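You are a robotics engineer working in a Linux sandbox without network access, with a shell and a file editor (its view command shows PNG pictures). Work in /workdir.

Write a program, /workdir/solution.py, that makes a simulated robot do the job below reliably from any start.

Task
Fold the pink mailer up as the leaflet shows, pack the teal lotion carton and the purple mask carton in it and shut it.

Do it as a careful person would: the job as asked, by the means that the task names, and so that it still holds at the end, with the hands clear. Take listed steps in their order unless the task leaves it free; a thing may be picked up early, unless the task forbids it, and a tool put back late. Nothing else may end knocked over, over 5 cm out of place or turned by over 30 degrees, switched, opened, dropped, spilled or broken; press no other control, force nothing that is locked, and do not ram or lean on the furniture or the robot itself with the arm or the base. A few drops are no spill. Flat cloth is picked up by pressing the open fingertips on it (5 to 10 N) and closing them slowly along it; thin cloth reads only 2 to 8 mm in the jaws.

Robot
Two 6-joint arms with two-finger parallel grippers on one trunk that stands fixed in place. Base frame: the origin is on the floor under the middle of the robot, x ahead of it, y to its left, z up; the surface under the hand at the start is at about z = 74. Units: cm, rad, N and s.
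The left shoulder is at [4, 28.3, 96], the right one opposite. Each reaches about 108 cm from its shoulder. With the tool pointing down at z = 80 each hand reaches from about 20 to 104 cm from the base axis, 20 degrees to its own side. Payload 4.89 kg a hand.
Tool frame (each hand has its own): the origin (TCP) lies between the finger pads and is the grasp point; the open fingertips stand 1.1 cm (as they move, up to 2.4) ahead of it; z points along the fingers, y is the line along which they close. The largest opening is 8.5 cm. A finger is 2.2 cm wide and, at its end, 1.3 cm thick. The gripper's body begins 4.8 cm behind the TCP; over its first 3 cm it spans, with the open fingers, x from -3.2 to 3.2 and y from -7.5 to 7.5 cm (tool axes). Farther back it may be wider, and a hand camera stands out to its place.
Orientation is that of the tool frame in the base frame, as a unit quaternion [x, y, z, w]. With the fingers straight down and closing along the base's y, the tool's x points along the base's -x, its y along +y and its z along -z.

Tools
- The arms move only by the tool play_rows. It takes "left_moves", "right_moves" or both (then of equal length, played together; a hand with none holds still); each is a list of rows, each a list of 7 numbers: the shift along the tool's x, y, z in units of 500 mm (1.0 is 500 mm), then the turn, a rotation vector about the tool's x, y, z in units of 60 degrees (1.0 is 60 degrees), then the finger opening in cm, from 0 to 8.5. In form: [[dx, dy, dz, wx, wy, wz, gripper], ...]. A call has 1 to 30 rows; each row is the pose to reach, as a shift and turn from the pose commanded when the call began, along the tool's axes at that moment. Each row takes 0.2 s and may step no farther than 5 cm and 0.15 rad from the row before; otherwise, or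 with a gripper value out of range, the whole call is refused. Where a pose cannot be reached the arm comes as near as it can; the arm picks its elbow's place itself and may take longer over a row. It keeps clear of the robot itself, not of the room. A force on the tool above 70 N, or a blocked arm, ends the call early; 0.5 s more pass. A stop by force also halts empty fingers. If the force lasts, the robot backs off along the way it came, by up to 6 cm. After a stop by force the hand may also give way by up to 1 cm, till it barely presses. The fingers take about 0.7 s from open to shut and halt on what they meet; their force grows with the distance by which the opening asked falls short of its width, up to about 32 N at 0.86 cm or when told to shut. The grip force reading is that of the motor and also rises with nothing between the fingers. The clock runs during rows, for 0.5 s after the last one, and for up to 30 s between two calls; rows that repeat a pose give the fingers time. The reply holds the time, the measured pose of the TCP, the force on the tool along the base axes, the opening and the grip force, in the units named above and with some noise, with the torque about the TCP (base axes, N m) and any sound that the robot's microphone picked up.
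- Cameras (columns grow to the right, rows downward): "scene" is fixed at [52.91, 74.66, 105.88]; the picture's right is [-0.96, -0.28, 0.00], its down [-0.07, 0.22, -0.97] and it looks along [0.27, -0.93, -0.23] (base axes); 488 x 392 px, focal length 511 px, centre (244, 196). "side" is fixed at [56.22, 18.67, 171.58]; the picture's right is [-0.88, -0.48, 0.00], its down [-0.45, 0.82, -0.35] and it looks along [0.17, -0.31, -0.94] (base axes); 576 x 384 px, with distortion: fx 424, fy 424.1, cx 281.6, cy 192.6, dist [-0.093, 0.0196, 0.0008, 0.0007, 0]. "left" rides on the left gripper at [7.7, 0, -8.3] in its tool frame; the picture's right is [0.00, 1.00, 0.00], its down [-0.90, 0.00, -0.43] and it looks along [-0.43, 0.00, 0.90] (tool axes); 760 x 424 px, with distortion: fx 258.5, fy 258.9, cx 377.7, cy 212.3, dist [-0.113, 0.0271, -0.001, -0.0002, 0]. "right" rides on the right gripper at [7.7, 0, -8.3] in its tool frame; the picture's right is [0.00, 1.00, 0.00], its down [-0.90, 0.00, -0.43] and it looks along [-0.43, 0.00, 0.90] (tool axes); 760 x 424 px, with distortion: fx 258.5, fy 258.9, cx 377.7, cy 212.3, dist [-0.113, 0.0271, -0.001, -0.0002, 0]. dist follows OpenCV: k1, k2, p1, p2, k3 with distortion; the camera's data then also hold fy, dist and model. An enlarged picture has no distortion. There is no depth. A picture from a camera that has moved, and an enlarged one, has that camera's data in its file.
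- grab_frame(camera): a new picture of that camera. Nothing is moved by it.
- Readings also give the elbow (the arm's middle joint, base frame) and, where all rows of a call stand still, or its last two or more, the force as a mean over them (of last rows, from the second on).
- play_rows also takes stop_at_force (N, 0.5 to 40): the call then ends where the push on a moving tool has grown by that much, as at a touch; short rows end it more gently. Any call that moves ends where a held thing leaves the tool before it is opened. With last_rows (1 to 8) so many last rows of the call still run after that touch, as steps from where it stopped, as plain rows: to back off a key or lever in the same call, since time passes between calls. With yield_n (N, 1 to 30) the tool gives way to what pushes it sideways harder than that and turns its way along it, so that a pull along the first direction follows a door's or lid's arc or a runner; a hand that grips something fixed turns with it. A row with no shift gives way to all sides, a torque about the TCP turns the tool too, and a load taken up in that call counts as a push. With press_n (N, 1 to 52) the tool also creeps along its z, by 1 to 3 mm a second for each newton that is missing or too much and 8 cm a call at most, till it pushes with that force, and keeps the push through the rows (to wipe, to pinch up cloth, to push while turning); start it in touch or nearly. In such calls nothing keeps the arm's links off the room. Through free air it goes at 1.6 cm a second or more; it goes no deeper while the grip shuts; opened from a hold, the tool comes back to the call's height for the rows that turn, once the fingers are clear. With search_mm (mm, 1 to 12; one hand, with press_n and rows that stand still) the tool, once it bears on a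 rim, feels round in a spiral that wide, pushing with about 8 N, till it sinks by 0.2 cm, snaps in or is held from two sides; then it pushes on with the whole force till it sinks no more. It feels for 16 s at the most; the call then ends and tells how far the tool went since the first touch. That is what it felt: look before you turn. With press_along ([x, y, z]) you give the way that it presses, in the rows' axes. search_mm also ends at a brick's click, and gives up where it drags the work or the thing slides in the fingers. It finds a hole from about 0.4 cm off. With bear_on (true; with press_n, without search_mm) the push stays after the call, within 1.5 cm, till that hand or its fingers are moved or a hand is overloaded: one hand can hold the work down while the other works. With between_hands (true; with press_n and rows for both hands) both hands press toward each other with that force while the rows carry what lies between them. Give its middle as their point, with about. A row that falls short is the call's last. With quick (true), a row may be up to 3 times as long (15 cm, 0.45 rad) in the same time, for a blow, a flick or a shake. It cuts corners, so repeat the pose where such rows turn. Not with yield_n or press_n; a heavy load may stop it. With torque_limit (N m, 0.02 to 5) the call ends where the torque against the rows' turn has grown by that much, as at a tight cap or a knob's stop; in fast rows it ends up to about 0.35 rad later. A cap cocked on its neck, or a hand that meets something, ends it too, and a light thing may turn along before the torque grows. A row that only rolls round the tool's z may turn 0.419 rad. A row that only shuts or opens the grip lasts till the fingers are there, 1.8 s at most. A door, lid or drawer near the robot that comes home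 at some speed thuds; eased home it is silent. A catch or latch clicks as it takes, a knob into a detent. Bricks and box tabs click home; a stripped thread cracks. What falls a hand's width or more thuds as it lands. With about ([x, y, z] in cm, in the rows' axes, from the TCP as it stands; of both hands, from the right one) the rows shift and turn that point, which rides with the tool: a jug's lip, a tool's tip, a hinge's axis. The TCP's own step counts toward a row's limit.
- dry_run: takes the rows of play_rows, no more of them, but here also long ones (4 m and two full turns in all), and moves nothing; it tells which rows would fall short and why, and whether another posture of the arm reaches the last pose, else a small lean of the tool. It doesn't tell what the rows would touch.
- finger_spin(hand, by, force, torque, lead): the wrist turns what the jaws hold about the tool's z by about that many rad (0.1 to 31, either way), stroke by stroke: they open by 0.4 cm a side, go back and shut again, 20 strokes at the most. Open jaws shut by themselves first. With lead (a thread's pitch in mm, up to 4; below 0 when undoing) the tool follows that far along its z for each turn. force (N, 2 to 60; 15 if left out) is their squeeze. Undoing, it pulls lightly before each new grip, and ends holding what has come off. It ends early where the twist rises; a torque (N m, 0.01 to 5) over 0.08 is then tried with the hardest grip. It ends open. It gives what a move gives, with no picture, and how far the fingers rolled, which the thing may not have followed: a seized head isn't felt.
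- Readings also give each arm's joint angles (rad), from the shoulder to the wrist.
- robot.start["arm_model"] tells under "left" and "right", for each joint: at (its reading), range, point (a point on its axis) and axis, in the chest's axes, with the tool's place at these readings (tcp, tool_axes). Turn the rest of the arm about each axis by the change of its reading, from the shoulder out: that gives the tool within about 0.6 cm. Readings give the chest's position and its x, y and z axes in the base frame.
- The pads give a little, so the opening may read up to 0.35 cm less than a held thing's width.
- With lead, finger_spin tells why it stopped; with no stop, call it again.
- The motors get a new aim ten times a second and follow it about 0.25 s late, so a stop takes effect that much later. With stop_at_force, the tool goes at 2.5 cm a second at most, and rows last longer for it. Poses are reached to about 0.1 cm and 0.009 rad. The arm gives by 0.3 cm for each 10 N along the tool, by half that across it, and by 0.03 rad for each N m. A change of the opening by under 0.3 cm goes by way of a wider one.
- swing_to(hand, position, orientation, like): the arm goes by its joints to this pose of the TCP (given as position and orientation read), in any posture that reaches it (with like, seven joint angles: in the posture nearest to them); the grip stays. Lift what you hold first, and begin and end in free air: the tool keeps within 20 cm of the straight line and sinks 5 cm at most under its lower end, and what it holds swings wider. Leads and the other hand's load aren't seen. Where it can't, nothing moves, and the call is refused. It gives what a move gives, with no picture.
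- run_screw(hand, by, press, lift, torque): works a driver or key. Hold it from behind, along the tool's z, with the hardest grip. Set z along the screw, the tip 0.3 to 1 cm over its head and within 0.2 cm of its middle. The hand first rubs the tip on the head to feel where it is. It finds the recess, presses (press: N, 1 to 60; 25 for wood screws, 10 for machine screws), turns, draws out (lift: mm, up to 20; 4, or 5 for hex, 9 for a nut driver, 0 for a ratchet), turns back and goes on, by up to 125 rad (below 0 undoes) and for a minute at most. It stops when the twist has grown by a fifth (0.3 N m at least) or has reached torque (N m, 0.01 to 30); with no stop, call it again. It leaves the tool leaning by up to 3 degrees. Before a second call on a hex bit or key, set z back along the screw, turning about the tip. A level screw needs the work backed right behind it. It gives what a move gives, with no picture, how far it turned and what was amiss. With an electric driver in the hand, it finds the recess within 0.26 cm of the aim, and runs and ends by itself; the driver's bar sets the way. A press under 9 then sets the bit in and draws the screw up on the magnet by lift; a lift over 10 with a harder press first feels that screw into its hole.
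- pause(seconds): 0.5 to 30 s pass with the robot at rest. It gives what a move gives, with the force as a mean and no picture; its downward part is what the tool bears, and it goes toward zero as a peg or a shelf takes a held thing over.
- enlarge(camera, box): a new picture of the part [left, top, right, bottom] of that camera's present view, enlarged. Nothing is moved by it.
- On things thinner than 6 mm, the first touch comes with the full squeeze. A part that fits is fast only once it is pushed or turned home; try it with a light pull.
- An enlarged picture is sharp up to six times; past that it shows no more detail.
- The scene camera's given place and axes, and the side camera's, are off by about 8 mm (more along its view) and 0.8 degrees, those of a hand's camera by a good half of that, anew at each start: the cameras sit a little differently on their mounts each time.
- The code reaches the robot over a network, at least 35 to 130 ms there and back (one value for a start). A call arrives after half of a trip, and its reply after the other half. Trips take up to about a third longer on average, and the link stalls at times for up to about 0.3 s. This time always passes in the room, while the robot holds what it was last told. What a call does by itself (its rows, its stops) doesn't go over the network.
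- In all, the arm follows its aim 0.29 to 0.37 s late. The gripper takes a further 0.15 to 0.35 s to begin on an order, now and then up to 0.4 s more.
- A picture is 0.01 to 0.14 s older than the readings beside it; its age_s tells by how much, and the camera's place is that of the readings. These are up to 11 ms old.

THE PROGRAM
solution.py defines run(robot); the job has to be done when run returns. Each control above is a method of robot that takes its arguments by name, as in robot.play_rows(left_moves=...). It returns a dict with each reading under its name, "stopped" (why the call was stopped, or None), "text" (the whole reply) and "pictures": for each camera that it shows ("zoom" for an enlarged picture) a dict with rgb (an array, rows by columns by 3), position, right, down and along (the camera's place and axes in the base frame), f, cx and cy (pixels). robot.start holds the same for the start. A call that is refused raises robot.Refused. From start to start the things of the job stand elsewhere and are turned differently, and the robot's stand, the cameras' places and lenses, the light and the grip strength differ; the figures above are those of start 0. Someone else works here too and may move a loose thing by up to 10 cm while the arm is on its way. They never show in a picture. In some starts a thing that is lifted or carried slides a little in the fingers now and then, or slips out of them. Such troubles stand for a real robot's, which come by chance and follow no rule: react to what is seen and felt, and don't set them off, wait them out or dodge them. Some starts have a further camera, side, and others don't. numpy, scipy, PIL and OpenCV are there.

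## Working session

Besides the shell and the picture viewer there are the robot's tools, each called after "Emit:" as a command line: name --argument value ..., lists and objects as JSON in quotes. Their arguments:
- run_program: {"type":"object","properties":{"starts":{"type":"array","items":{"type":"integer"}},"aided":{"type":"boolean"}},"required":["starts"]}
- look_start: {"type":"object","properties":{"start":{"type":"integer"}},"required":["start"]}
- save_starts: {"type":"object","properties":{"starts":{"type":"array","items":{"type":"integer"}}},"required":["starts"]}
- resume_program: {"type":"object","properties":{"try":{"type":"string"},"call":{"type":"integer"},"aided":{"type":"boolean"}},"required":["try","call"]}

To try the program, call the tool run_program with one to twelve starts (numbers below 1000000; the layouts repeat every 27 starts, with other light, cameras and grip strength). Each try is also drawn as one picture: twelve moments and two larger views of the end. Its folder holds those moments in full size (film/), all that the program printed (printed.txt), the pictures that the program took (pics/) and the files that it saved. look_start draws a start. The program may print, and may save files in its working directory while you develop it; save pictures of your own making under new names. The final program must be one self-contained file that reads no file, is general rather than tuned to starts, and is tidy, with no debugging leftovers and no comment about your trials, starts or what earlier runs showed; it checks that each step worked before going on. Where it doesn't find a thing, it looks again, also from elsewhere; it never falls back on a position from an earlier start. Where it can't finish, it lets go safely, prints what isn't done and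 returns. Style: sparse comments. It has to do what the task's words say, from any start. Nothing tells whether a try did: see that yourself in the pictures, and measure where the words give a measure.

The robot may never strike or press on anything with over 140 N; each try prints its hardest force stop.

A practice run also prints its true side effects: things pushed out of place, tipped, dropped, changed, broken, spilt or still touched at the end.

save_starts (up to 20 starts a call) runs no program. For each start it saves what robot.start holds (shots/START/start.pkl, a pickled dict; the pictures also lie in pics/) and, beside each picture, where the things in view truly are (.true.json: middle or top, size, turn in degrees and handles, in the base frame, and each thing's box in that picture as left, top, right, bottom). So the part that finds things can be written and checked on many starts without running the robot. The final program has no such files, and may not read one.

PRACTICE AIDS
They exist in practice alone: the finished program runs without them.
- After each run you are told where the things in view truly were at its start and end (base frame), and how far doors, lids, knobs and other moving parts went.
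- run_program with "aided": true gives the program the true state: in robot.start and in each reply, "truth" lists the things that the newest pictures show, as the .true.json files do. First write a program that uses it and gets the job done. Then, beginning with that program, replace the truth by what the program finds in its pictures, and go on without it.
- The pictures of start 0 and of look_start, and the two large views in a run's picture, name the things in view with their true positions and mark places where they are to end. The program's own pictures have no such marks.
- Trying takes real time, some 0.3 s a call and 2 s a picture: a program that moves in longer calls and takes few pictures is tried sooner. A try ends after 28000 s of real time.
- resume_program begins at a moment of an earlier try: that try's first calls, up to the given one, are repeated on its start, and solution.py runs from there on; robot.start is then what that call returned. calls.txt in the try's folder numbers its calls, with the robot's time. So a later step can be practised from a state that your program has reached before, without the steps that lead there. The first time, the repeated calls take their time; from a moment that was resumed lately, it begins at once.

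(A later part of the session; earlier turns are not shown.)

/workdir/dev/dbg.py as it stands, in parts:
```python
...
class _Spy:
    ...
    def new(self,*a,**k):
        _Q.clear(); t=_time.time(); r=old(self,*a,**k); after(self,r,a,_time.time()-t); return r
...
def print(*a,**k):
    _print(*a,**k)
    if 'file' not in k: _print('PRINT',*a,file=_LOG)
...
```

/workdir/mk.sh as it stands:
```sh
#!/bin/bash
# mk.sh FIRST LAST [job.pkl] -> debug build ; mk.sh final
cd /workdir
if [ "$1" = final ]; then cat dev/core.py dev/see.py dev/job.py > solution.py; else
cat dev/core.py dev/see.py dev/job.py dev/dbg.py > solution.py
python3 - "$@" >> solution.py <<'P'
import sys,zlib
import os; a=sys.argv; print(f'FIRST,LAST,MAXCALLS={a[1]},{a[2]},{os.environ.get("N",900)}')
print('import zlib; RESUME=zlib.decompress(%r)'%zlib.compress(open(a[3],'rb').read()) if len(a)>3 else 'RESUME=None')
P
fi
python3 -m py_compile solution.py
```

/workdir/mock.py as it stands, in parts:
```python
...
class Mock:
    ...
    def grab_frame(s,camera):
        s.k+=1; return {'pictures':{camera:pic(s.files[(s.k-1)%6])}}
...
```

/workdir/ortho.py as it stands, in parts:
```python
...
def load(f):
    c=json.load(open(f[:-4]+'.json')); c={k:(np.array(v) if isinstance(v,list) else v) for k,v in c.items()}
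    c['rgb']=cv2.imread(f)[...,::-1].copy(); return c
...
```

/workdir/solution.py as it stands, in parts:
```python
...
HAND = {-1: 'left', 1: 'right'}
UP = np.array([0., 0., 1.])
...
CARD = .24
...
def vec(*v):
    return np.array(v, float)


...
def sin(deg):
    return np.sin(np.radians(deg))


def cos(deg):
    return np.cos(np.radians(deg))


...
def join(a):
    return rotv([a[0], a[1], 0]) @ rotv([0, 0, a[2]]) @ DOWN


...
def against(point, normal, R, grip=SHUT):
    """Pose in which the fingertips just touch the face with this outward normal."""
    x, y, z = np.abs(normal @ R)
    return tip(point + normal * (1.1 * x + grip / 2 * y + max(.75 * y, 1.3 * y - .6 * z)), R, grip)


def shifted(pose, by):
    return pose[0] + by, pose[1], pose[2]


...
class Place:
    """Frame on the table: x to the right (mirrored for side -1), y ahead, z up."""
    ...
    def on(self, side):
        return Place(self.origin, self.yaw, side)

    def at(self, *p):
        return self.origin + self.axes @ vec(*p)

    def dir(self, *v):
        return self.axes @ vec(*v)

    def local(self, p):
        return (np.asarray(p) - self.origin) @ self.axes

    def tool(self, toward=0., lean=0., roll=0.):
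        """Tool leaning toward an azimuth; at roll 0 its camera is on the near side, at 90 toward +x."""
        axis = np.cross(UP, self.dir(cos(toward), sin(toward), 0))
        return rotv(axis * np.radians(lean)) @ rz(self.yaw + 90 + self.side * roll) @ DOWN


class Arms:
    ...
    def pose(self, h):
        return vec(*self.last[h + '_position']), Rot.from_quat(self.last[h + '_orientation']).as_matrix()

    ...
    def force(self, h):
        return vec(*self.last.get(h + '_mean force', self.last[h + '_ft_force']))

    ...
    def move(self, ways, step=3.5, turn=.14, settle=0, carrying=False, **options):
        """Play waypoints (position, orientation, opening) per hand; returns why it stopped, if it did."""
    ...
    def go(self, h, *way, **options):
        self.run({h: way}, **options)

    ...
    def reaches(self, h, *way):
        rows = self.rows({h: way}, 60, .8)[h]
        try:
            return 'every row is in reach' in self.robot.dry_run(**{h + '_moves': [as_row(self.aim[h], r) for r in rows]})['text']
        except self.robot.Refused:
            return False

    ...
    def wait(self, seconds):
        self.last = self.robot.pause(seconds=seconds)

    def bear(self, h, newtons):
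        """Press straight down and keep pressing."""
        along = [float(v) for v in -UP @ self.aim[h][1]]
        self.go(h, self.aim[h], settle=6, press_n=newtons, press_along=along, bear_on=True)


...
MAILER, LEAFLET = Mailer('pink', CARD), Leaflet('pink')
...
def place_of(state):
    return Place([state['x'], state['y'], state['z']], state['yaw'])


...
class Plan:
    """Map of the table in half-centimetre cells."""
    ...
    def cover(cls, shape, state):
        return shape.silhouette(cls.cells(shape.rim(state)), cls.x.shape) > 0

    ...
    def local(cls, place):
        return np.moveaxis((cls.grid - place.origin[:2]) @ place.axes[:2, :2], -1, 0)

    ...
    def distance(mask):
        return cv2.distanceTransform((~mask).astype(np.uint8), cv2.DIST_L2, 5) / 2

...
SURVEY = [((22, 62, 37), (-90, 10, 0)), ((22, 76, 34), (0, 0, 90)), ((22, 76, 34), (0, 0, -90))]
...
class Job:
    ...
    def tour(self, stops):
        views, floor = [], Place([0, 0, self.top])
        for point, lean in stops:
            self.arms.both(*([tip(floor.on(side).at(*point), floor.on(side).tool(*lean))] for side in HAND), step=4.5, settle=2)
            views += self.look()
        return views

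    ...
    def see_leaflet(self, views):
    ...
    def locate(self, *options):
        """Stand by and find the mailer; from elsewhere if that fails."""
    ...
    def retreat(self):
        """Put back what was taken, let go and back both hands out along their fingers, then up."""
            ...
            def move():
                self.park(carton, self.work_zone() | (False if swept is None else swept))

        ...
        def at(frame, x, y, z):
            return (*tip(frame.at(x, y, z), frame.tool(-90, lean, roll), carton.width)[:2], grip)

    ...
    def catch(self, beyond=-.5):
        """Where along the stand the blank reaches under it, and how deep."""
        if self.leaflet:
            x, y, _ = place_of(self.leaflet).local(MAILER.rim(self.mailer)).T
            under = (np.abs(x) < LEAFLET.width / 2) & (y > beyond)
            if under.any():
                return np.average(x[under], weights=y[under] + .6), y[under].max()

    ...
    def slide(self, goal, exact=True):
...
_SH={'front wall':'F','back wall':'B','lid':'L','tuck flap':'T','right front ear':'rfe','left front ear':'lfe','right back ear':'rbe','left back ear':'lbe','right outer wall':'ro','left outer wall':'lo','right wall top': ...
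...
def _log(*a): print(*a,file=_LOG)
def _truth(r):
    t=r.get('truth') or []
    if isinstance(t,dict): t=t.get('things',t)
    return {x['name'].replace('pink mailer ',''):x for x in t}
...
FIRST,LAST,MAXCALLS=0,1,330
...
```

```bash
cd /workdir && cp dev/fallback_053.py solution.py && cat wl.sh && ls runs | tail -50 | tr '\n' ' ' && cat dev/x5.py
```

```text
#!/bin/bash
# wl.sh run... -> relative poses and pulls
for r in "$@"; do echo "== $r"; python3 - /workdir/runs/$r <<'P'
import sys,re,os,numpy as np
m=None; pulls=[]; t=0; last=''; seq=[]
def nums(s): return [float(x) for x in re.findall(r'-?\d+\.?\d*',s)]
def flush():
    global pulls,seq
    if seq: print('  ',' '.join(seq)); seq=[]
    if pulls:
        n=int(os.environ.get('K',9)); k=sorted(set(np.linspace(0,len(pulls)-1,n).astype(int)))
        print('   PULL',len(pulls),' | '.join(pulls[i] for i in k)); pulls=[]
pos='?'
for l in open(sys.argv[1]+'/log.txt'):
    r=re.match(r'  SEE True n\d.*s \[(\S+) (\S+)\] (\S+)',l)
    if r: m=list(map(float,r.groups()))
    r=re.match(r'#(\d+) t(\d+) (\w+):',l)
    if r:
        t=int(r.group(2)); f=r.group(3)
        if f=='push_off':
            p=re.search(r' [lr]\[([^\]]*)\]',l); pos=f'{nums(p.group(1))[0]:.1f}' if p else pos
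            F=[nums(x) for x in re.findall(r'F\[([^\]]*)\]',l)]; tr=re.search(r'\| \[([^\]]*)\]',l)
            pulls.append(f"t{t} {pos} {F[0][0]:.0f}/{F[1][0]:.0f} m{nums(tr.group(1))[0] if tr else ''}")
        elif f!=last: seq.append(f'{f}@{t}#{r.group(1)}')
        last=f
        if 'STOP' in l and 'grown' not in l: seq.append('!'+l[l.index('STOP')+13:][:60].strip())
    if re.match(r'#\d+ dry',l) and 'every row' not in l and 'pull_free' in l: seq.append('x')
    r=re.match(r'  LEAF (\w+) \[(\S+)\] \[(\S+) (\S+)\] (\S+)\s+(.*)',l)
    if r and m:
        flush(); x,y,a=map(float,r.groups()[2:5]); c,s=np.cos(np.radians(a)),np.sin(np.radians(a)); dx,dy=m[0]-x,m[1]-y
        print(f't{t} {"" if r.group(1)=="True" else "UNSEEN "}L[{x:.0f} {y:.0f} {a:.0f}] M[{m[0]:.0f} {m[1]:.0f}] ryaw {(m[2]-a+180)%360-180:.0f} {r.group(6)}')
    if re.match(r'  (NOTE)|PRINT',l): flush(); print(re.sub(r' +',' ',l.rstrip())[:200])
flush()
P
done
046_start3 046_start7 046_start8 047_start1 047_start11 047_start12 047_start15 047_start16 047_start2 047_start3 047_start8 048_start0 048_start14 048_start17 048_start22 048_start23 048_start4 049_start0 049_start14 049_start17 049_start22 050_start0 050_start13 050_start14 050_start22 050_start4 051_start0 051_start14 051_start17 051_start4 052_start13 052_start17 052_start18 052_start23 052_start4 053_start35 053_start46 053_start47 053_start51 053_start52 053_start53 054_start0 054_start13 054_start14 054_start17 054_start18 054_start22 054_start23 054_start4 054_start6 
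def _corner(self, side):
    firm = Plan.distance(~Plan.cover(MAILER, self.mailer)) > 1.8
    return vec(*Plan.grid[firm][np.argmin((Plan.x + .3 * side * Plan.y)[firm])], self.top + CARD / 2)
def _look(self):
    self.locate()
    return self.see_leaflet(self.views) or self.see_leaflet(self.tour(SURVEY[:1]))
def _tr(self):
    m = _truth(self.arms.last).get('pink mailer')
    return f"{m['centre'][0]},{m['centre'][1]},{m['yaw']:.0f}" if m else ''
def _wiggle(self):
    arms = self.arms
    side = 1 if self.leaflet['y'] > self.mailer['y'] else -1
    hand, pusher = HAND[side], HAND[-side]
    for _ in range(4):
        blank = place_of(self.mailer)
        draw = _corner(self, side)[0] - self.edge + 2.8
        _log('  NOTE draw', round(draw, 1))
        if draw < .8: break
        try: self.slide(Place(blank.origin - vec(1.15 * draw, 0, 0), blank.yaw))
        except Trouble: self.retreat()
        _look(self)
        if not self.catch(): raise SystemExit('FREE by dragging')
    P = _corner(self, side)
    for toward, lean in ((-22, 84), (-22, 76), (-15, 70), (-40, 70)):
        R = self.spot.on(side).tool(toward, lean, toward)
        pinch = (*tip(P + 1.4 * R[:, 2], R)[:2], 5)
        way = shifted(backed(pinch, 5), 14 * UP), backed(pinch, 5)
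        if arms.reaches(hand, *way, pinch): break
    _log('  NOTE pinch', P, toward, lean)
    arms.go(hand, *way)
    arms.ease(hand, pinch)
    self.pinch(hand)
    def look():
        arms.go(pusher, tip(place_of(self.leaflet).at(-side * 10, -18, 24), self.spot.on(-side).tool(-50, 25)), settle=2)
        views = self.look(pusher); self.see_mailer(views); self.see_leaflet(views)
        if not self.catch(): raise SystemExit('FREE')
    def push(s, calls, rows, high):
        board, (along, depth) = place_of(self.leaflet), self.catch()
        s = np.clip(along + s, -19, 19)
        pose = self.on_board(self.leaflet, s, -side)
        u = unit((board.at(s, 0, 0) - P) * [1, 1, 0])
        arms.go(pusher, *[shifted(pose, -5 * u + 8 * UP)] * high, shifted(pose, -(2 if high else 4) * u), step=3)
        out = []
        for _ in range(calls):
            why = arms.move({pusher: [arms.aim[pusher]]}, settle=rows - 1, press_n=25, press_along=[float(v) for v in u @ pose[1]], bear_on=True)
            d = arms.pose(pusher)[0] - pose[0]
            out.append(f"{d @ u:.2f} A{arms.force(hand) @ u:.0f} B{-arms.force(pusher) @ u:.0f},{arms.force(pusher)[2]:.0f} [{_tr(self)}]" + ('!' if why else ''))
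            if why or d @ u > 6 or arms.opening(hand) < .1: break
        _log(f'  PULL s{s:.0f}', ' | '.join(out))
        arms.aim[pusher] = (*arms.pose(pusher), 0)
        arms.move({pusher: [shifted(arms.aim[pusher], -2 * u), shifted(pose, -5 * u + UP)]}, step=2)
        if arms.opening(hand) < .1: raise SystemExit('pinch lost')
    look()
    push(0, 6, 30, 1)
    look()
    for k in range(3):
        for j, s in enumerate((11, -11, 11, -11)):
            push(s, 2, 12, j == 0)
        look()
    raise SystemExit('caught')
def _fb(self):
    try: _wiggle(self)
    except Trouble as t: raise SystemExit(str(t))
Job.free_blank = _fb
```

```bash
cd /workdir && cat dev/x3.py; cat t9.py
```

```text
HOOKS = [(14.7, 6.5, 45, 65), (14.7, -6.6, -45, 65), (12.2, 12.1, 5, 55), (18.5, 6, 90, 22), (18.5, -6, -90, 22), (14.1, 17.2, 0, 22),
         (8.8, 21.5, 35, 55), (22.6, 3, 0, 22), (22.6, -3, 0, 22), (5, -12.4, -90, 22), (12.6, -11.2, -61, 22)]
def options(self, want):
    blank, board, (along, depth) = place_of(self.mailer), place_of(self.leaflet), self.catch()
    catch, out = board.at(along, 0, 0), []
    for frame in (blank.on(1), blank.on(-1)):
        for x, y, a, cone in HOOKS:
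            B, n = frame.at(x, y, 0), frame.dir(cos(a), sin(a), 0)
            if B[0] < self.edge + 1.5 or board.local(B)[1] > -5: continue
            for s in np.arange(-20, 20.1, 2):
                A = board.at(s, 0, 0); u = unit(A - B)
                off = np.degrees(np.arccos([u @ n, u @ board.dir(0, 1, 0)]))
                if off[0] < cone and off[1] < 33 and np.linalg.norm(A - B) > 9:
                    d = np.cross(u, catch - B)[2]
                    out.append((want(d) - .1 * off[1] - 2 * off[0] / cone + .3 * min(np.linalg.norm(A - B), 20), d, B, n, s, u))
    return sorted(out, key=lambda o: -o[0])
def tug(self, want):
    arms = self.arms
    for _, d, B, n, s, u in options(self, want)[:14:2]:
        side = -1 if (B + place_of(self.leaflet).at(s, 0, 0))[1] > 0 else 1
        pusher, hand = HAND[side], HAND[-side]
        stop = next((p for p in (shifted(self.on_board(self.leaflet, s, side), -k * u) for k in (.5, 3, 6)) if arms.reaches(pusher, shifted(p, 8 * UP - 3 * u), p)), None)
        f = Place(B, np.degrees(np.arctan2(u[1], u[0])) - 90, -side)
        hook = against(f.at(0, 1, 0), UP, f.tool(-70, 24))
        if stop and arms.reaches(hand, shifted(hook, 9 * UP), hook): break
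    else:
        raise SystemExit('no option')
    _log(f'  TUG d={d:.1f} B={B} n={n} s={s} u={u} pusher={pusher}')
    arms.go(pusher, shifted(stop, 9 * UP - 3 * u), shifted(stop, -2 * u), stop)
    arms.go(hand, shifted(hook, 9 * UP), shifted(hook, 1.5 * UP), settle=1)
    arms.go(hand, shifted(hook, -.35 * UP), step=.5, settle=1)
    def press(by):
        pose = shifted(arms.aim[hand], -by * u)
        return arms.move({hand: [pose]}, step=.3, settle=3, press_n=24, press_along=[float(v) for v in -UP @ pose[1]], bear_on=True)
    press(0)
    base = arms.aim[hand]; out = []
    k = top = 0
    while k < 15:
        load = -arms.force(pusher) @ u
        top = max(top, load)
        if load < top - 14: break
        by = 1.5 if load < 6 else .8
        k += by
        why = press(by)
        out.append(f"{-(arms.pose(hand)[0] - base[0]) @ u:.1f}z{(arms.pose(hand)[0] - base[0])[2]:.1f}/{arms.force(hand) @ u:.0f},{arms.force(hand)[2]:.0f}/{-arms.force(pusher) @ u:.0f}" + ('!' if why else ''))
        if why or np.linalg.norm(arms.force(hand)) > 62: break
    _log('  PULL', ' '.join(out))
    self.robot.grab_frame(camera='scene')
    p = (*arms.pose(hand), 0)
    arms.move({hand: [shifted(p, .7 * u), shifted(p, u + 2 * UP), shifted(p, 12 * UP)]}, step=1.5)
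    arms.move({pusher: [shifted(stop, -2 * u + UP), shifted(stop, -5 * u + 12 * UP)]})
def _fb(self):
    for k in range(2):
        if not self.catch(): raise SystemExit('FREE')
        tug(self, lambda d: -abs(d))
        self.locate(); self.see_leaflet(self.views) or self.see_leaflet(self.tour(SURVEY[:1]))
    raise SystemExit('FREE' if not self.catch() else 'caught')
Job.free_blank = _fb
exec(open('vt.py').read())
import pickle
L=pickle.load(open('leaflets.pkl','rb')); ims=[]
def px(p): return (int(200-p[1]*3.4), int(290-(p[0]-40)*3.4))
for s in (0,4,6,13,14,17,18,21,22,23):
    T=things(s); m=T['pink mailer']; st=dict(x=m['centre'][0],y=m['centre'][1],z=74,yaw=m['yaw']); e,o=layout(s)
    im=np.full((300,400,3),255,np.uint8); cv2.line(im,px((e,-60)),px((e,60)),(0,0,0))
    c=MAILER.corners(st)
    for k,f in enumerate(MAILER.first):
        n=MAILER.first[k+1] if k+1<len(MAILER.first) else len(c)
        cv2.polylines(im,[np.array([px(p) for p in c[f:n]])],True,(220,60,120))
    b=place_of(L[s]); cv2.polylines(im,[np.array([px(b.at(*p,0)) for p in ((-21,0),(21,0),(21,14),(-21,14))])],True,(0,0,200))
    for ca,col in ((TEAL,(0,150,150)),(PURPLE,(120,0,200))):
        t=T[ca.name]; cv2.fillPoly(im,[np.array([px(p) for p in ca.corners(dict(x=t['centre'][0],y=t['centre'][1],z=74,yaw=t['yaw']))[:4]])],col)
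    cv2.circle(im,px((e+12.3,o-53)),22,(90,90,90)); cv2.circle(im,px((e+20,o+47)),12,(90,90,90))
    cv2.putText(im,f"{s} e{e} over{e-c[:,0].min():.1f} L{L[s]['x']:.0f} {L[s]['yaw']:.0f}",(5,15),0,.5,(0,0,0)); ims.append(im)
tile(ims,4)
```

```bash
cd /workdir && ./wl.sh 048_start0 048_start14 048_start23 048_start4 049_start0 049_start14 049_start22 | cut -c1-260 | grep -v '^   ' | head -50; grep -h "PULL\|TUG" runs/049_start{0,14,22}/log.txt | cut -c1-330
```

```text
== 048_start0
t36 L[100 -1 -89] M[78 -5] ryaw 27 [-3.3  3.8]
t75 L[99 -1 -91] M[77 -5] ryaw 29 [-2.9  3.6]
t113 L[99 -0 -92] M[76 -5] ryaw 28 [-2.7  3.7]
t159 L[101 -2 -88] M[78 4] ryaw -4 [-5.   4.4]
t198 L[101 -2 -88] M[78 3] ryaw -4 [-4.9  4.4]
== 048_start14
t34 L[100 12 -99] M[83 18] ryaw -106 [1.3 4.5]
t77 L[99 11 -99] M[83 18] ryaw -109 [1.3 4.8]
t129 L[99 10 -98] M[83 16] ryaw -110 [1.4 4.8]
t166 L[98 8 -95] M[82 15] ryaw -114 [1.5 4.8]
t212 L[98 6 -91] M[81 12] ryaw -120 [1.7 4.4]
== 048_start23
t34 L[103 7 -88] M[81 21] ryaw -53 [-7.1  0.5]
== 048_start4
t32 L[93 -17 -88] M[76 -5] ryaw 68 [-6.4  4.5]
PRINT slide the blank to the edge: a move was stopped: stopped in row 3 (left hand): the force on the tool passed its limit at 75 N (the readings are from after the stop) (hand on the other arm); the 
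t53 L[94 -17 -86] M[77 -7] ryaw 72 [-6.2  5. ]
== 049_start0
t35 L[100 -1 -89] M[78 -5] ryaw 27 [-3.3  3.8]
t77 L[98 -0 -98] M[74 -6] ryaw 37 [-1.8  2.3]
t113 L[96 0 -104] M[72 -4] ryaw 40 [-0.7  1.8]
== 049_start14
t36 L[100 12 -99] M[83 18] ryaw -107 [1.3 4.6]
t85 L[99 7 -100] M[83 15] ryaw -120 [2.6 3.1]
PRINT slide the blank to the edge: a move was stopped: out of reach
t102 L[99 7 -101] M[83 15] ryaw -120 [3.  3.8]
PRINT slide the blank to the edge: a move was stopped: out of reach
t119 L[99 7 -101] M[84 15] ryaw -120 [3.1 4.2]
PRINT slide the blank to the edge: a move was stopped: out of reach
t136 L[100 7 -101] M[84 13] ryaw -116 [3.6 4.6]
PRINT slide the blank to the edge: a move was stopped: out of reach
t153 L[100 7 -101] M[84 12] ryaw -112 [3.9 4.9]
PRINT slide the blank to the edge: a move was stopped: out of reach
t170 L[100 6 -99] M[84 9] ryaw -108 [4.  5.1]
PRINT slide the blank to the edge: a move was stopped: out of reach
t187 L[101 6 -100] M[84 6] ryaw -96 [4.4 5.4]
== 049_start22
t42 L[103 -3 -97] M[84 -1] ryaw 27 [-6.   7.2]
t87 L[106 -6 -87] M[87 -7] ryaw 27 [-5.6  6.7]
t124 L[106 -7 -86] M[86 -9] ryaw 26 [-5.4  6.7]
  TUG d=-12.5 B=[76.56 11.05 74.  ] n=[0.29 0.96 0.  ] s=-16.0 u=[0.98 0.18 0.  ] pusher=left
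  PULL 0.8z-0.0/14,23/-0 2.1z0.0/19,23/6 3.6z0.0/23,23/13 4.3z0.1/26,23/16 5.1z0.1/28,23/19 5.9z0.1/29,22/19 6.6z0.1/29,24/20 7.9z0.2/12,24/13 8.7z0.2/12,24/7 9.5z0.1/12,24/5
  TUG d=-13.4 B=[72.56 10.21 74.  ] n=[0.27 0.96 0.  ] s=-16.0 u=[0.98 0.2  0.  ] pusher=left
  PULL 0.9z0.0/15,24/-0 2.4z0.0/17,24/8 3.0z0.1/23,23/12 3.7z0.1/26,23/16 4.4z0.1/30,23/20 5.7z0.2/13,25/13 6.4z0.2/13,24/5
  TUG d=4.0 B=[88.75  2.25 74.  ] n=[ 0.86 -0.51  0.  ] s=6.0 u=[0.92 0.4  0.  ] pusher=left
  PULL 0.9z0.0/13,23/0 2.3z0.0/20,24/7 2.9z0.0/26,23/12 3.8z0.0/25,23/14 4.6z0.0/25,23/13 5.4z0.0/27,24/14 6.1z0.0/26,23/17 6.9z0.0/27,23/16 7.6z0.0/31,22/20 8.4z0.0/33,22/23 8.9z0.0/41,21/29 9.5z0.0/50,20/39 10.0z0.0/58,20/48 10.7z0.0/64,19/56
  TUG d=5.2 B=[83.89 -1.97 74.  ] n=[ 0.7  -0.72  0.  ] s=8.0 u=[1.   0.08 0.  ] pusher=right
  TUG d=4.8 B=[84.64 -2.29 74.  ] n=[ 0.7  -0.72  0.  ] s=8.0 u=[0.99 0.11 0.  ] pusher=right
  TUG d=4.7 B=[85.11 -2.37 74.  ] n=[ 0.7  -0.72  0.  ] s=8.0 u=[0.99 0.11 0.  ] pusher=right
  TUG d=4.0 B=[86.43 -3.62 74.  ] n=[ 0.74 -0.67  0.  ] s=8.0 u=[0.98 0.22 0.  ] pusher=right
  TUG d=5.8 B=[87.66 -5.   74.  ] n=[ 0.79 -0.61  0.  ] s=10.0 u=[0.99 0.16 0.  ] pusher=right
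  TUG d=5.4 B=[89.35 -6.89 74.  ] n=[ 0.85 -0.53  0.  ] s=10.0 u=[0.96 0.28 0.  ] pusher=right
  TUG d=-13.7 B=[85.01 15.49 74.  ] n=[0.42 0.91 0.  ] s=-20.0 u=[1.   0.08 0.  ] pusher=left
  PULL 0.8z0.0/14,24/-0 2.3z-0.0/13,23/0 3.8z0.0/14,23/-0 5.3z0.0/13,23/0 6.8z0.0/13,23/-0 8.4z-0.0/12,23/0 9.9z0.0/13,23/-0 11.3z0.0/14,24/0 12.8z-0.0/14,24/0 14.4z0.0/13,23/-0
  TUG d=-14.0 B=[85.16  9.03 74.  ] n=[0.26 0.96 0.  ] s=-20.0 u=[0.97 0.26 0.  ] pusher=left
  PULL 0.9z0.0/14,24/-0 2.4z0.0/13,23/0 3.7z0.0/20,23/6 4.3z0.0/28,23/14 4.8z0.0/37,21/25 5.3z0.0/48,21/36 5.9z0.2/57,19/47!
```

```bash
cd /workdir && for s in 0 14 4; do echo == $s; grep -h "PULL\|LEAF\|NOTE" runs/051_start$s/log.txt | cut -c1-260 | head -22; done; python3 t9.py
```

```text
== 0
  LEAF True [0.89] [100.23 -0.57] -88.6  [-3.3  3.5]
  LEAF True [1.06] [100.19 -0.57] -89.0  [-3.4  3.8]
  NOTE draw 9.2
  LEAF True [1.01] [92.35 -0.36] -89.5  [-3.2  3.8]
  NOTE draw 1.7
  LEAF True [0.97] [91.29 -0.23] -89.8  [-3.1  3.8]
  NOTE draw 0.7
  NOTE pinch [56.   -0.5  74.12] -22 84
  LEAF True [0.94] [91.24 -0.54] -88.7  [-3.1  4. ]
  PULL s-3 1.38 A10 B17,5 [69.2,-5.3,-63] | 2.07 A12 B23,8 [69.5,-5.3,-63] | 2.78 A12 B23,8 [69.7,-5.4,-63] | 3.41 A12 B23,9 [70.0,-5.5,-64] | 3.69 A12 B24,10 [70.3,-5.6,-64] | 3.89 A12 B24,9 [70.5,-5.7,-64]
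  LEAF True [0.96] [94.18 -0.82] -91.9  [-1.3  2.5]
  PULL s10 1.99 A4 B6,4 [70.2,-6.2,-66] | 4.09 A8 B11,8 [70.3,-6.2,-66]
  PULL s-12 -3.19 A13 B19,10 [71.7,-2.9,-52] | -1.81 A13 B18,11 [71.8,-2.4,-51]
  PULL s10 3.93 A1 B-1,0 [71.6,-2.4,-50] | 5.24 A1 B-1,0 [71.6,-2.4,-50]!
  PULL s-12 -1.50 A9 B11,4 [72.0,-2.0,-49] | 0.51 A11 B13,6 [72.2,-0.7,-44]
  LEAF True [0.88] [96.54 8.36] -55.1  [-8.1  1.8]
  PULL s3 1.14 A8 B10,4 [72.2,-0.5,-43] | 5.11 A4 B3,2 [72.1,0.4,-39]
  PULL s-19 3.45 A2 B-0,-0 [72.1,0.4,-39] | 8.59 A2 B1,1 [72.1,0.4,-39]
  PULL s3 3.52 A1 B-1,0 [72.1,0.4,-39] | 7.95 A1 B-1,0 [72.1,0.4,-39]!
  PULL s-19 3.23 A1 B-0,-0 [72.0,0.4,-39] | 10.54 A1 B-0,0 [72.0,0.4,-39]
  LEAF True [0.87] [102.49 15.84] -59.3  None
== 14
  LEAF True [0.8] [99.36 12.45] -98.5  [1.5 3.7]
  LEAF True [0.99] [99.60 12.47] -98.9  [1.3 4.4]
  NOTE draw 3.7
  LEAF True [0.96] [97.05 12.14] -98.7  [1.4 4.8]
  NOTE draw 1.7
  LEAF True [0.95] [96.23 11.91] -97.7  [1.7 5. ]
  NOTE draw 0.2
  NOTE pinch [60.5  22.   74.12] -22 84
  LEAF True [0.83] [96.62 11.35] -89.7  [1.6 5.2]
  PULL s2 1.42 A16 B19,7 [79.9,15.3,162] | 3.19 A17 B22,14 [80.2,15.6,163] | 4.40 A17 B22,16 [80.5,15.8,164]!
  LEAF True [0.76] [99.53 12.94] -71.9  [1.5 2. ]
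  PULL s12 -0.20 A6 B8,4 [80.5,16.0,164]!
== 4
  LEAF True [0.84] [92.63 -15.94] -88.8  [-6.8  3.2]
  LEAF True [0.9] [93.13 -16.53] -87.9  [-6.4  4.5]
  NOTE draw 5.7
  LEAF True [0.84] [92.37 -16.52] -86.6  [-6.2  5. ]
  NOTE draw 5.2
  LEAF True [0.91] [88.24 -16.05] -85.7  [-5.8  5.5]
  NOTE draw 1.2
  LEAF True [0.91] [86.98 -15.61] -87.1  [-5.6  5.6]
  NOTE draw 0.2
  NOTE pinch [50.5  -7.   74.12] -22 84
  LEAF True [0.93] [86.91 -15.25] -87.3  [-5.3  5.7]
  PULL s-5 0.58 A18 B20,2 [71.8,-10.4,3] | 0.62 A23 B25,3 [71.8,-10.4,3] | 0.62 A24 B25,3 [71.8,-10.3,3] | 0.64 A24 B25,3 [71.8,-10.3,3] | 0.65 A24 B25,3 [71.8,-10.3,3] | 0.66 A24 B25,3 [71.8,-10.3,3]
  LEAF True [0.95] [86.97 -15.21] -87.2  [-5.4  5.9]
  PULL s6 0.66 A13 B16,2 [71.6,-10.5,3] | 0.78 A21 B24,4 [71.7,-10.5,3]
  PULL s-16 0.11 A11 B12,1 [71.6,-10.2,3] | 0.24 A21 B24,3 [71.7,-10.2,3]
  PULL s6 0.33 A9 B10,1 [71.6,-10.4,3] | 0.58 A21 B24,3 [71.7,-10.4,3]
  PULL s-16 0.23 A10 B11,1 [71.6,-10.1,3] | 0.35 A20 B24,3 [71.7,-10.1,3]
  LEAF True [0.98] [87.02 -15.08] -86.8  [-5.5  5.9]
  PULL s6 0.13 A14 B16,2 [71.6,-10.4,3] | 0.36 A22 B24,3 [71.7,-10.4,3]
  PULL s-16 0.14 A11 B12,1 [71.6,-10.0,3] | 0.28 A20 B24,3 [71.7,-10.0,3]
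  PULL s6 0.29 A9 B10,1 [71.6,-10.3,4] | 0.49 A20 B24,3 [71.7,-10.3,4]
  PULL s-16 0.32 A10 B12,1 [71.7,-10.0,3] | 0.42 A20 B24,3 [71.7,-10.0,3]
```

View /workdir/m.png

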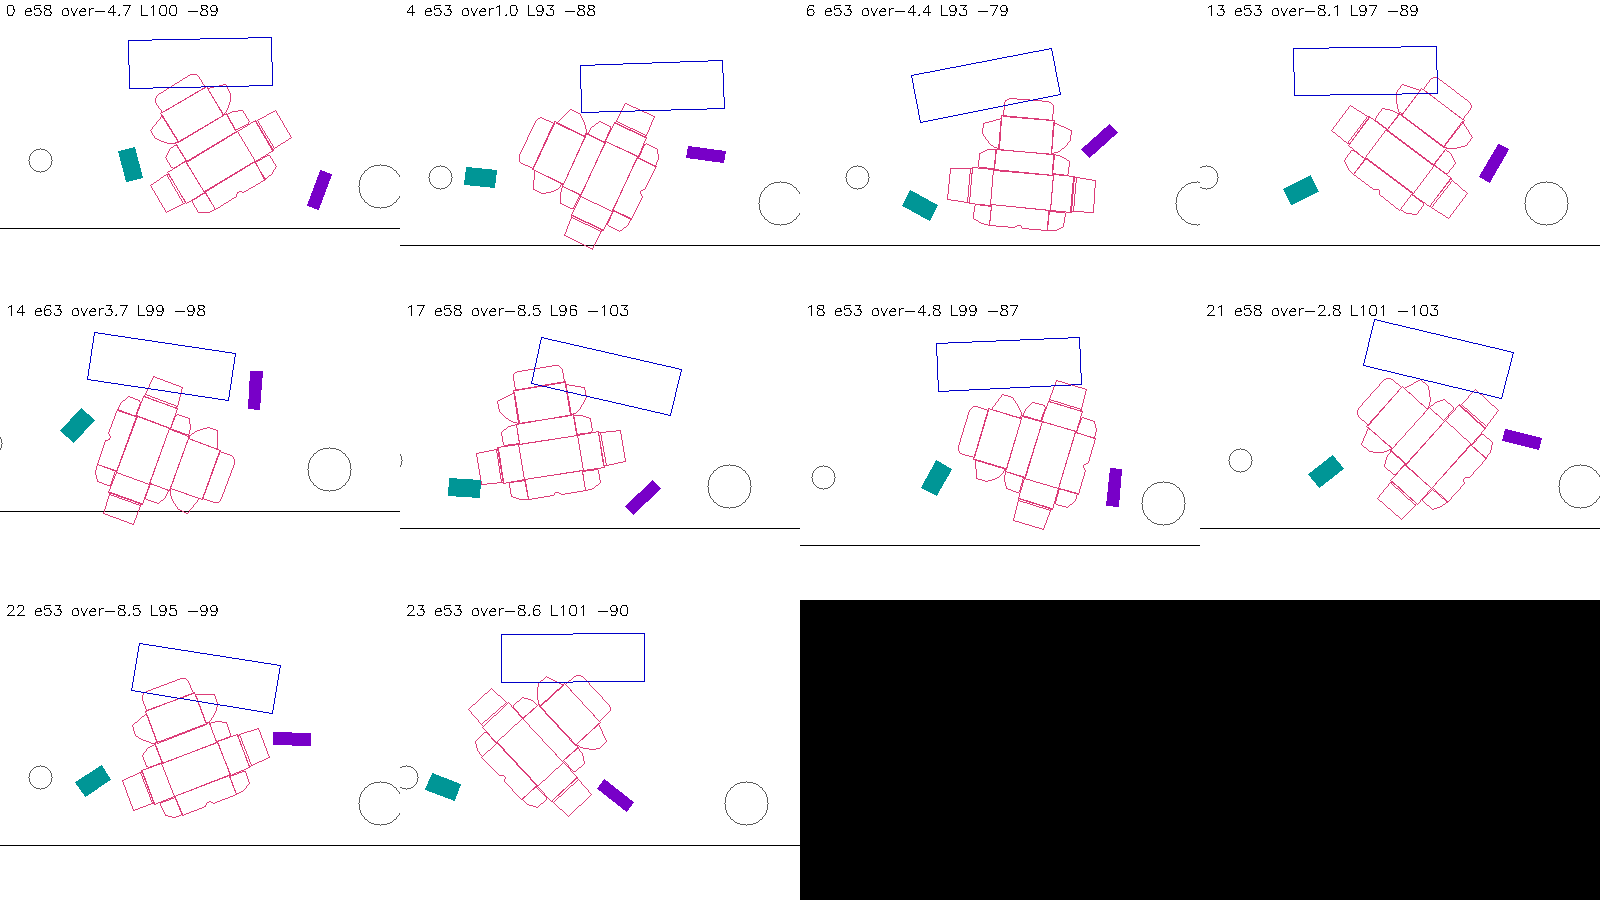

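```bash
cd /workdir && ls runs/054_start4 runs/054_start4/film runs/054_start4/pics | head -80 | tr '\n' ' '; ls shots | tr '\n' ' '; ls shots/4 shots/4/pics; python3 - <<'P'
import json,glob
f=glob.glob('/workdir/shots/4/pics/*scene*.true.json')+glob.glob('/workdir/shots/4/*scene*.true.json')
d=json.load(open(f[0]))
t=d if isinstance(d,list) else d.get('things',d)
for x in t:
    if 'mailer ' not in x['name']: print(x)
P
```

```text
runs/054_start4: calls.txt film film.png job0.pkl job1.pkl log.txt pics printed.txt solution.py  runs/054_start4/film: 00_0s.png 01_44s.png 02_70s.png 03_103s.png 04_147s.png 05_186s.png 06_262s.png 07_325s.png 08_463s.png 09_666s.png 10_746s.png 11_868s.png  runs/054_start4/pics: 000_left.json 000_left.png 000_right.json 000_right.png 000_scene.json 000_scene.png 000_side.json 000_side.png 002_left.json 002_left.png 003_right.json 003_right.png 006_left.json 006_left.png 007_right.json 007_right.png 010_left.json 010_left.png 011_right.json 011_right.png 023_left.json 023_left.png 024_right.json 024_right.png 036_left.json 036_left.png 037_right.json 037_right.png 048_right.json 048_right.png 102_left.json 102_left.png 103_right.json 103_right.png 113_right.json 113_right.png 115_left.json 115_left.png 116_right.json 116_right.png 126_right.json 126_right.png 172_left.json 172_left.png 173_right.json 173_right.png 182_right.json 182_right.png 219_left.json 219_left.png 220_right.json 220_right.png 229_right.json 229_right.png 0 1 10 11 12 13 14 15 16 17 18 19 2 20 21 22 23 24 25 26 3 4 5 6 7 8 9 shots/4:
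pics
start.pkl

shots/4/pics:
000_left.json
000_left.png
000_left.true.json
000_right.json
000_right.png
000_right.true.json
000_scene.json
000_scene.png
000_scene.true.json
000_side.json
000_side.png
000_side.true.json
{'name': 'pink mailer', 'centre': [73.4, -2.7, 74.2], 'size': [17.6, 10.3, 0.3], 'yaw': -25.0, 'tilt': 1, 'foot_top_z': [74.0, 74.5], 'box': [168, 217, 275, 257]}
{'name': 'teal lotion carton', 'centre': [73.1, 35.2, 74.9], 'size': [9.0, 5.0, 1.8], 'yaw': -97.0, 'tilt': 0, 'foot_top_z': [74.0, 75.8], 'box': [164, 140, 189, 163]}
{'name': 'purple mask carton', 'centre': [79.9, -31.2, 74.9], 'size': [11.0, 3.4, 1.9], 'yaw': 82.0, 'tilt': 0, 'foot_top_z': [74.0, 75.9], 'box': [305, 299, 357, 369]}
{'name': 'clamp bar', 'centre': [73.0, 44.8, 75.4], 'size': [23.0, 1.4, 0.9], 'yaw': 0.0, 'tilt': 0, 'foot_top_z': [75.0, 75.9], 'box': [122, 128, 212, 143]}
```

```bash
cd /workdir && python3 - <<'P'
from PIL import Image
a=Image.open('shots/4/pics/000_scene.png').convert('RGB'); b=Image.open('runs/054_start4/film/08_463s.png').convert('RGB')
print(a.size,b.size)
W=Image.new('RGB',(1600,660),'white')
W.paste(a.resize((800,643),Image.LANCZOS),(0,0)); W.paste(b.resize((800,int(800*b.size[1]/b.size[0])),Image.LANCZOS),(800,0)); W.save('m.png')
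P
```

```text
(488, 392) (640, 400)
```

View /workdir/m.png

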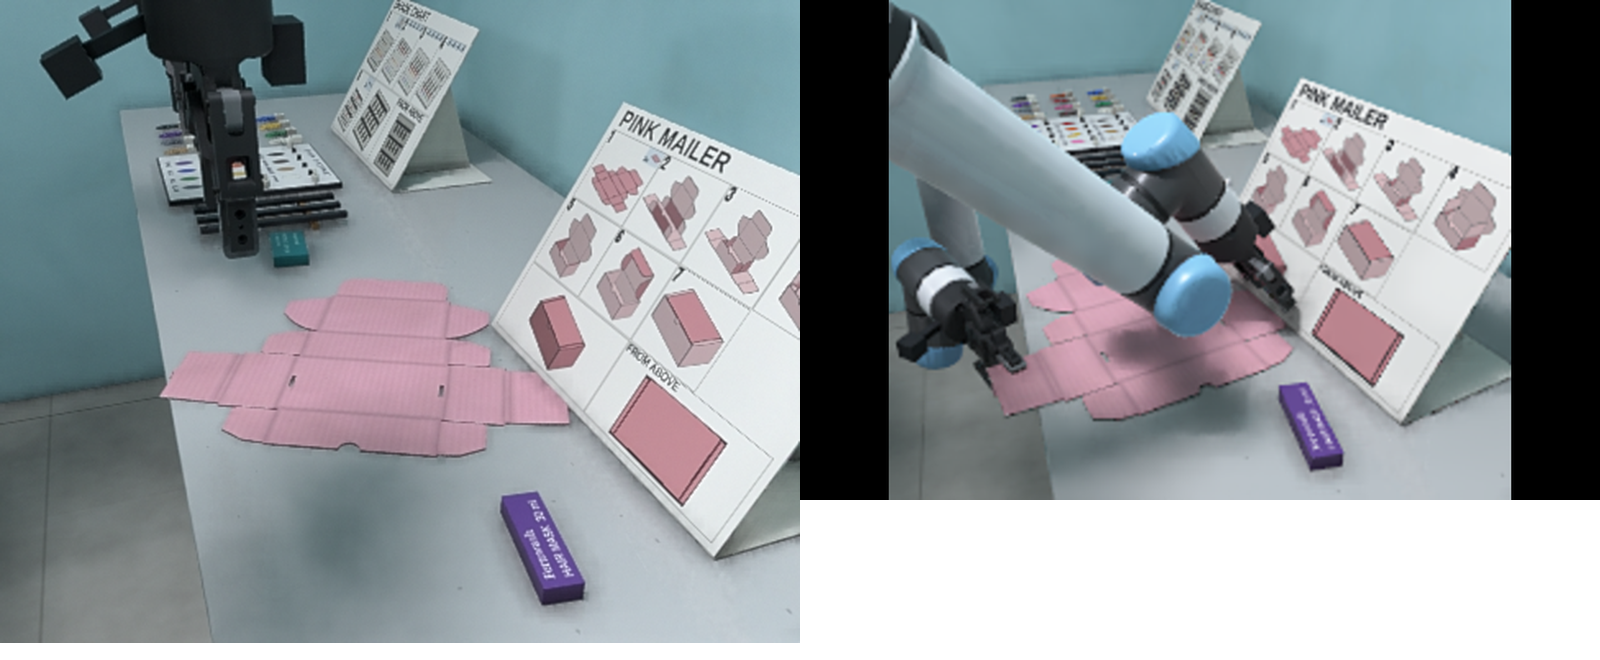

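```bash
cd /workdir && cat > dev/x7.py <<'E'

def _look(self):
    self.locate()
    return self.see_leaflet(self.views) or self.see_leaflet(self.tour(SURVEY[:1]))
def _tr(self):
    T = _truth(self.arms.last); m = T.get('pink mailer')
    return (f"{m['centre'][0]} " if m else '') + ' '.join(f"{s}{T[k]['now']:.0f}" for k, s in _SH.items() if k in T and abs(T[k]['now']) > 2.5)
def _tipit(self, e, limit, far):
    arms = self.arms
    board, (along, depth) = place_of(self.leaflet), self.catch()
    firm = Plan.distance(~Plan.cover(MAILER, self.mailer)) > .9
    x, y = Plan.local(board)
    cost = np.where(firm & (y < -e), -y + .25 * np.abs(x - along), 99)
    P = vec(*Plan.grid.reshape(-1, 2)[cost.argmin()], self.top + CARD)
    px = board.local(P)[0]
    side = 1 if px > 5 else -1 if px < -5 else (1 if P[1] < 0 else -1)
    hand, pusher = HAND[side], HAND[-side]
    hold = against(P, UP, self.spot.on(side).tool(-50, 38, 90))
    for v in (24, 22, 20, 17):
        point = board.at(px - 9 * side, v * cos(61), .4 + v * sin(61))
        push = against(point, board.dir(0, -sin(61), cos(61)), self.spot.on(-side).tool(-65, 70))
        u = board.dir(0, 1, 0)
        if arms.reaches(pusher, shifted(push, -8 * u + 3 * UP), shifted(push, 6 * u)): break
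    _log(f'  NOTE tip e{e} P{board.local(P)} v{v} holder {hand}')
    arms.go(hand, shifted(hold, 10 * UP - 6 * u), shifted(hold, 1 * UP), settle=1)
    arms.go(pusher, shifted(push, -8 * u + 3 * UP), shifted(push, -1 * u), settle=1)
    arms.bear(hand, 30); arms.bear(hand, 52)
    z0 = arms.pose(hand)[0][2]; out = []; d = -1
    for k in range(16):
        f = np.linalg.norm(arms.force(pusher))
        if f > limit or d > far: break
        by = 1.2 if f < 10 else .6 if f < limit - 12 else .3
        why = arms.move({pusher: [shifted(arms.aim[pusher], by * u)]}, settle=3); d += by
        out.append(f"{d:.1f} {-arms.force(pusher) @ u:.0f},{arms.force(pusher)[2]:.0f} H{arms.force(hand) @ u:.0f},{arms.force(hand)[2]:.0f} z{arms.pose(hand)[0][2] - z0:.1f} [{_tr(self)}]" + ('!' if why else ''))
        if why: break
    self.robot.grab_frame(camera='scene')
    arms.wait(12)
    out.append(f"W {-arms.force(pusher) @ u:.0f},{arms.force(pusher)[2]:.0f} H{arms.force(hand) @ u:.0f},{arms.force(hand)[2]:.0f} [{_tr(self)}]")
    _log('  TIP', ' | '.join(out[1:]))
    arms.move({pusher: [shifted(push, -2 * u)]}, step=.6)
    arms.move({pusher: [shifted(push, -10 * u + 3 * UP)]})
    arms.aim[hand] = (*arms.pose(hand), 0)
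    arms.move({hand: [shifted(arms.aim[hand], 2 * UP), shifted(hold, 12 * UP - 8 * u)]}, step=1.5)
def _fb(self):
    try:
        for _ in range(2):
            blank = place_of(self.mailer); draw = min(self.leaflet['x'] - 89, 9)
            if draw < 2: break
            try: self.slide(Place(blank.origin - vec(draw, 0, 0), blank.yaw), exact=False)
            except Trouble: self.retreat()
            self.leaflet['x'] -= draw / 2
            _look(self)
            if not self.catch(): raise SystemExit('FREE by dragging')
        for e, limit, far in ((1.3, 45, 6), (5, 45, 9), (1.3, 50, 6)):
            try: _tipit(self, e, limit, far)
            except Trouble as t: _log('  NOTE', t); self.retreat()
            _look(self)
            if not self.catch(): raise SystemExit('FREE')
    except Trouble as t: raise SystemExit(str(t))
    raise SystemExit('caught')
Job.free_blank = _fb
E
cat > mx.sh <<'E'
#!/bin/bash
# mx.sh xK.py -> debug build of steps 0..1 with an experiment appended
cd /workdir; N=${N:-400} ./mk.sh 0 ${LAST:-1} && cat dev/$1 >> solution.py && python3 -m py_compile solution.py
E
chmod +x mx.sh; ./mx.sh x7.py
```

```text
(no output)
```

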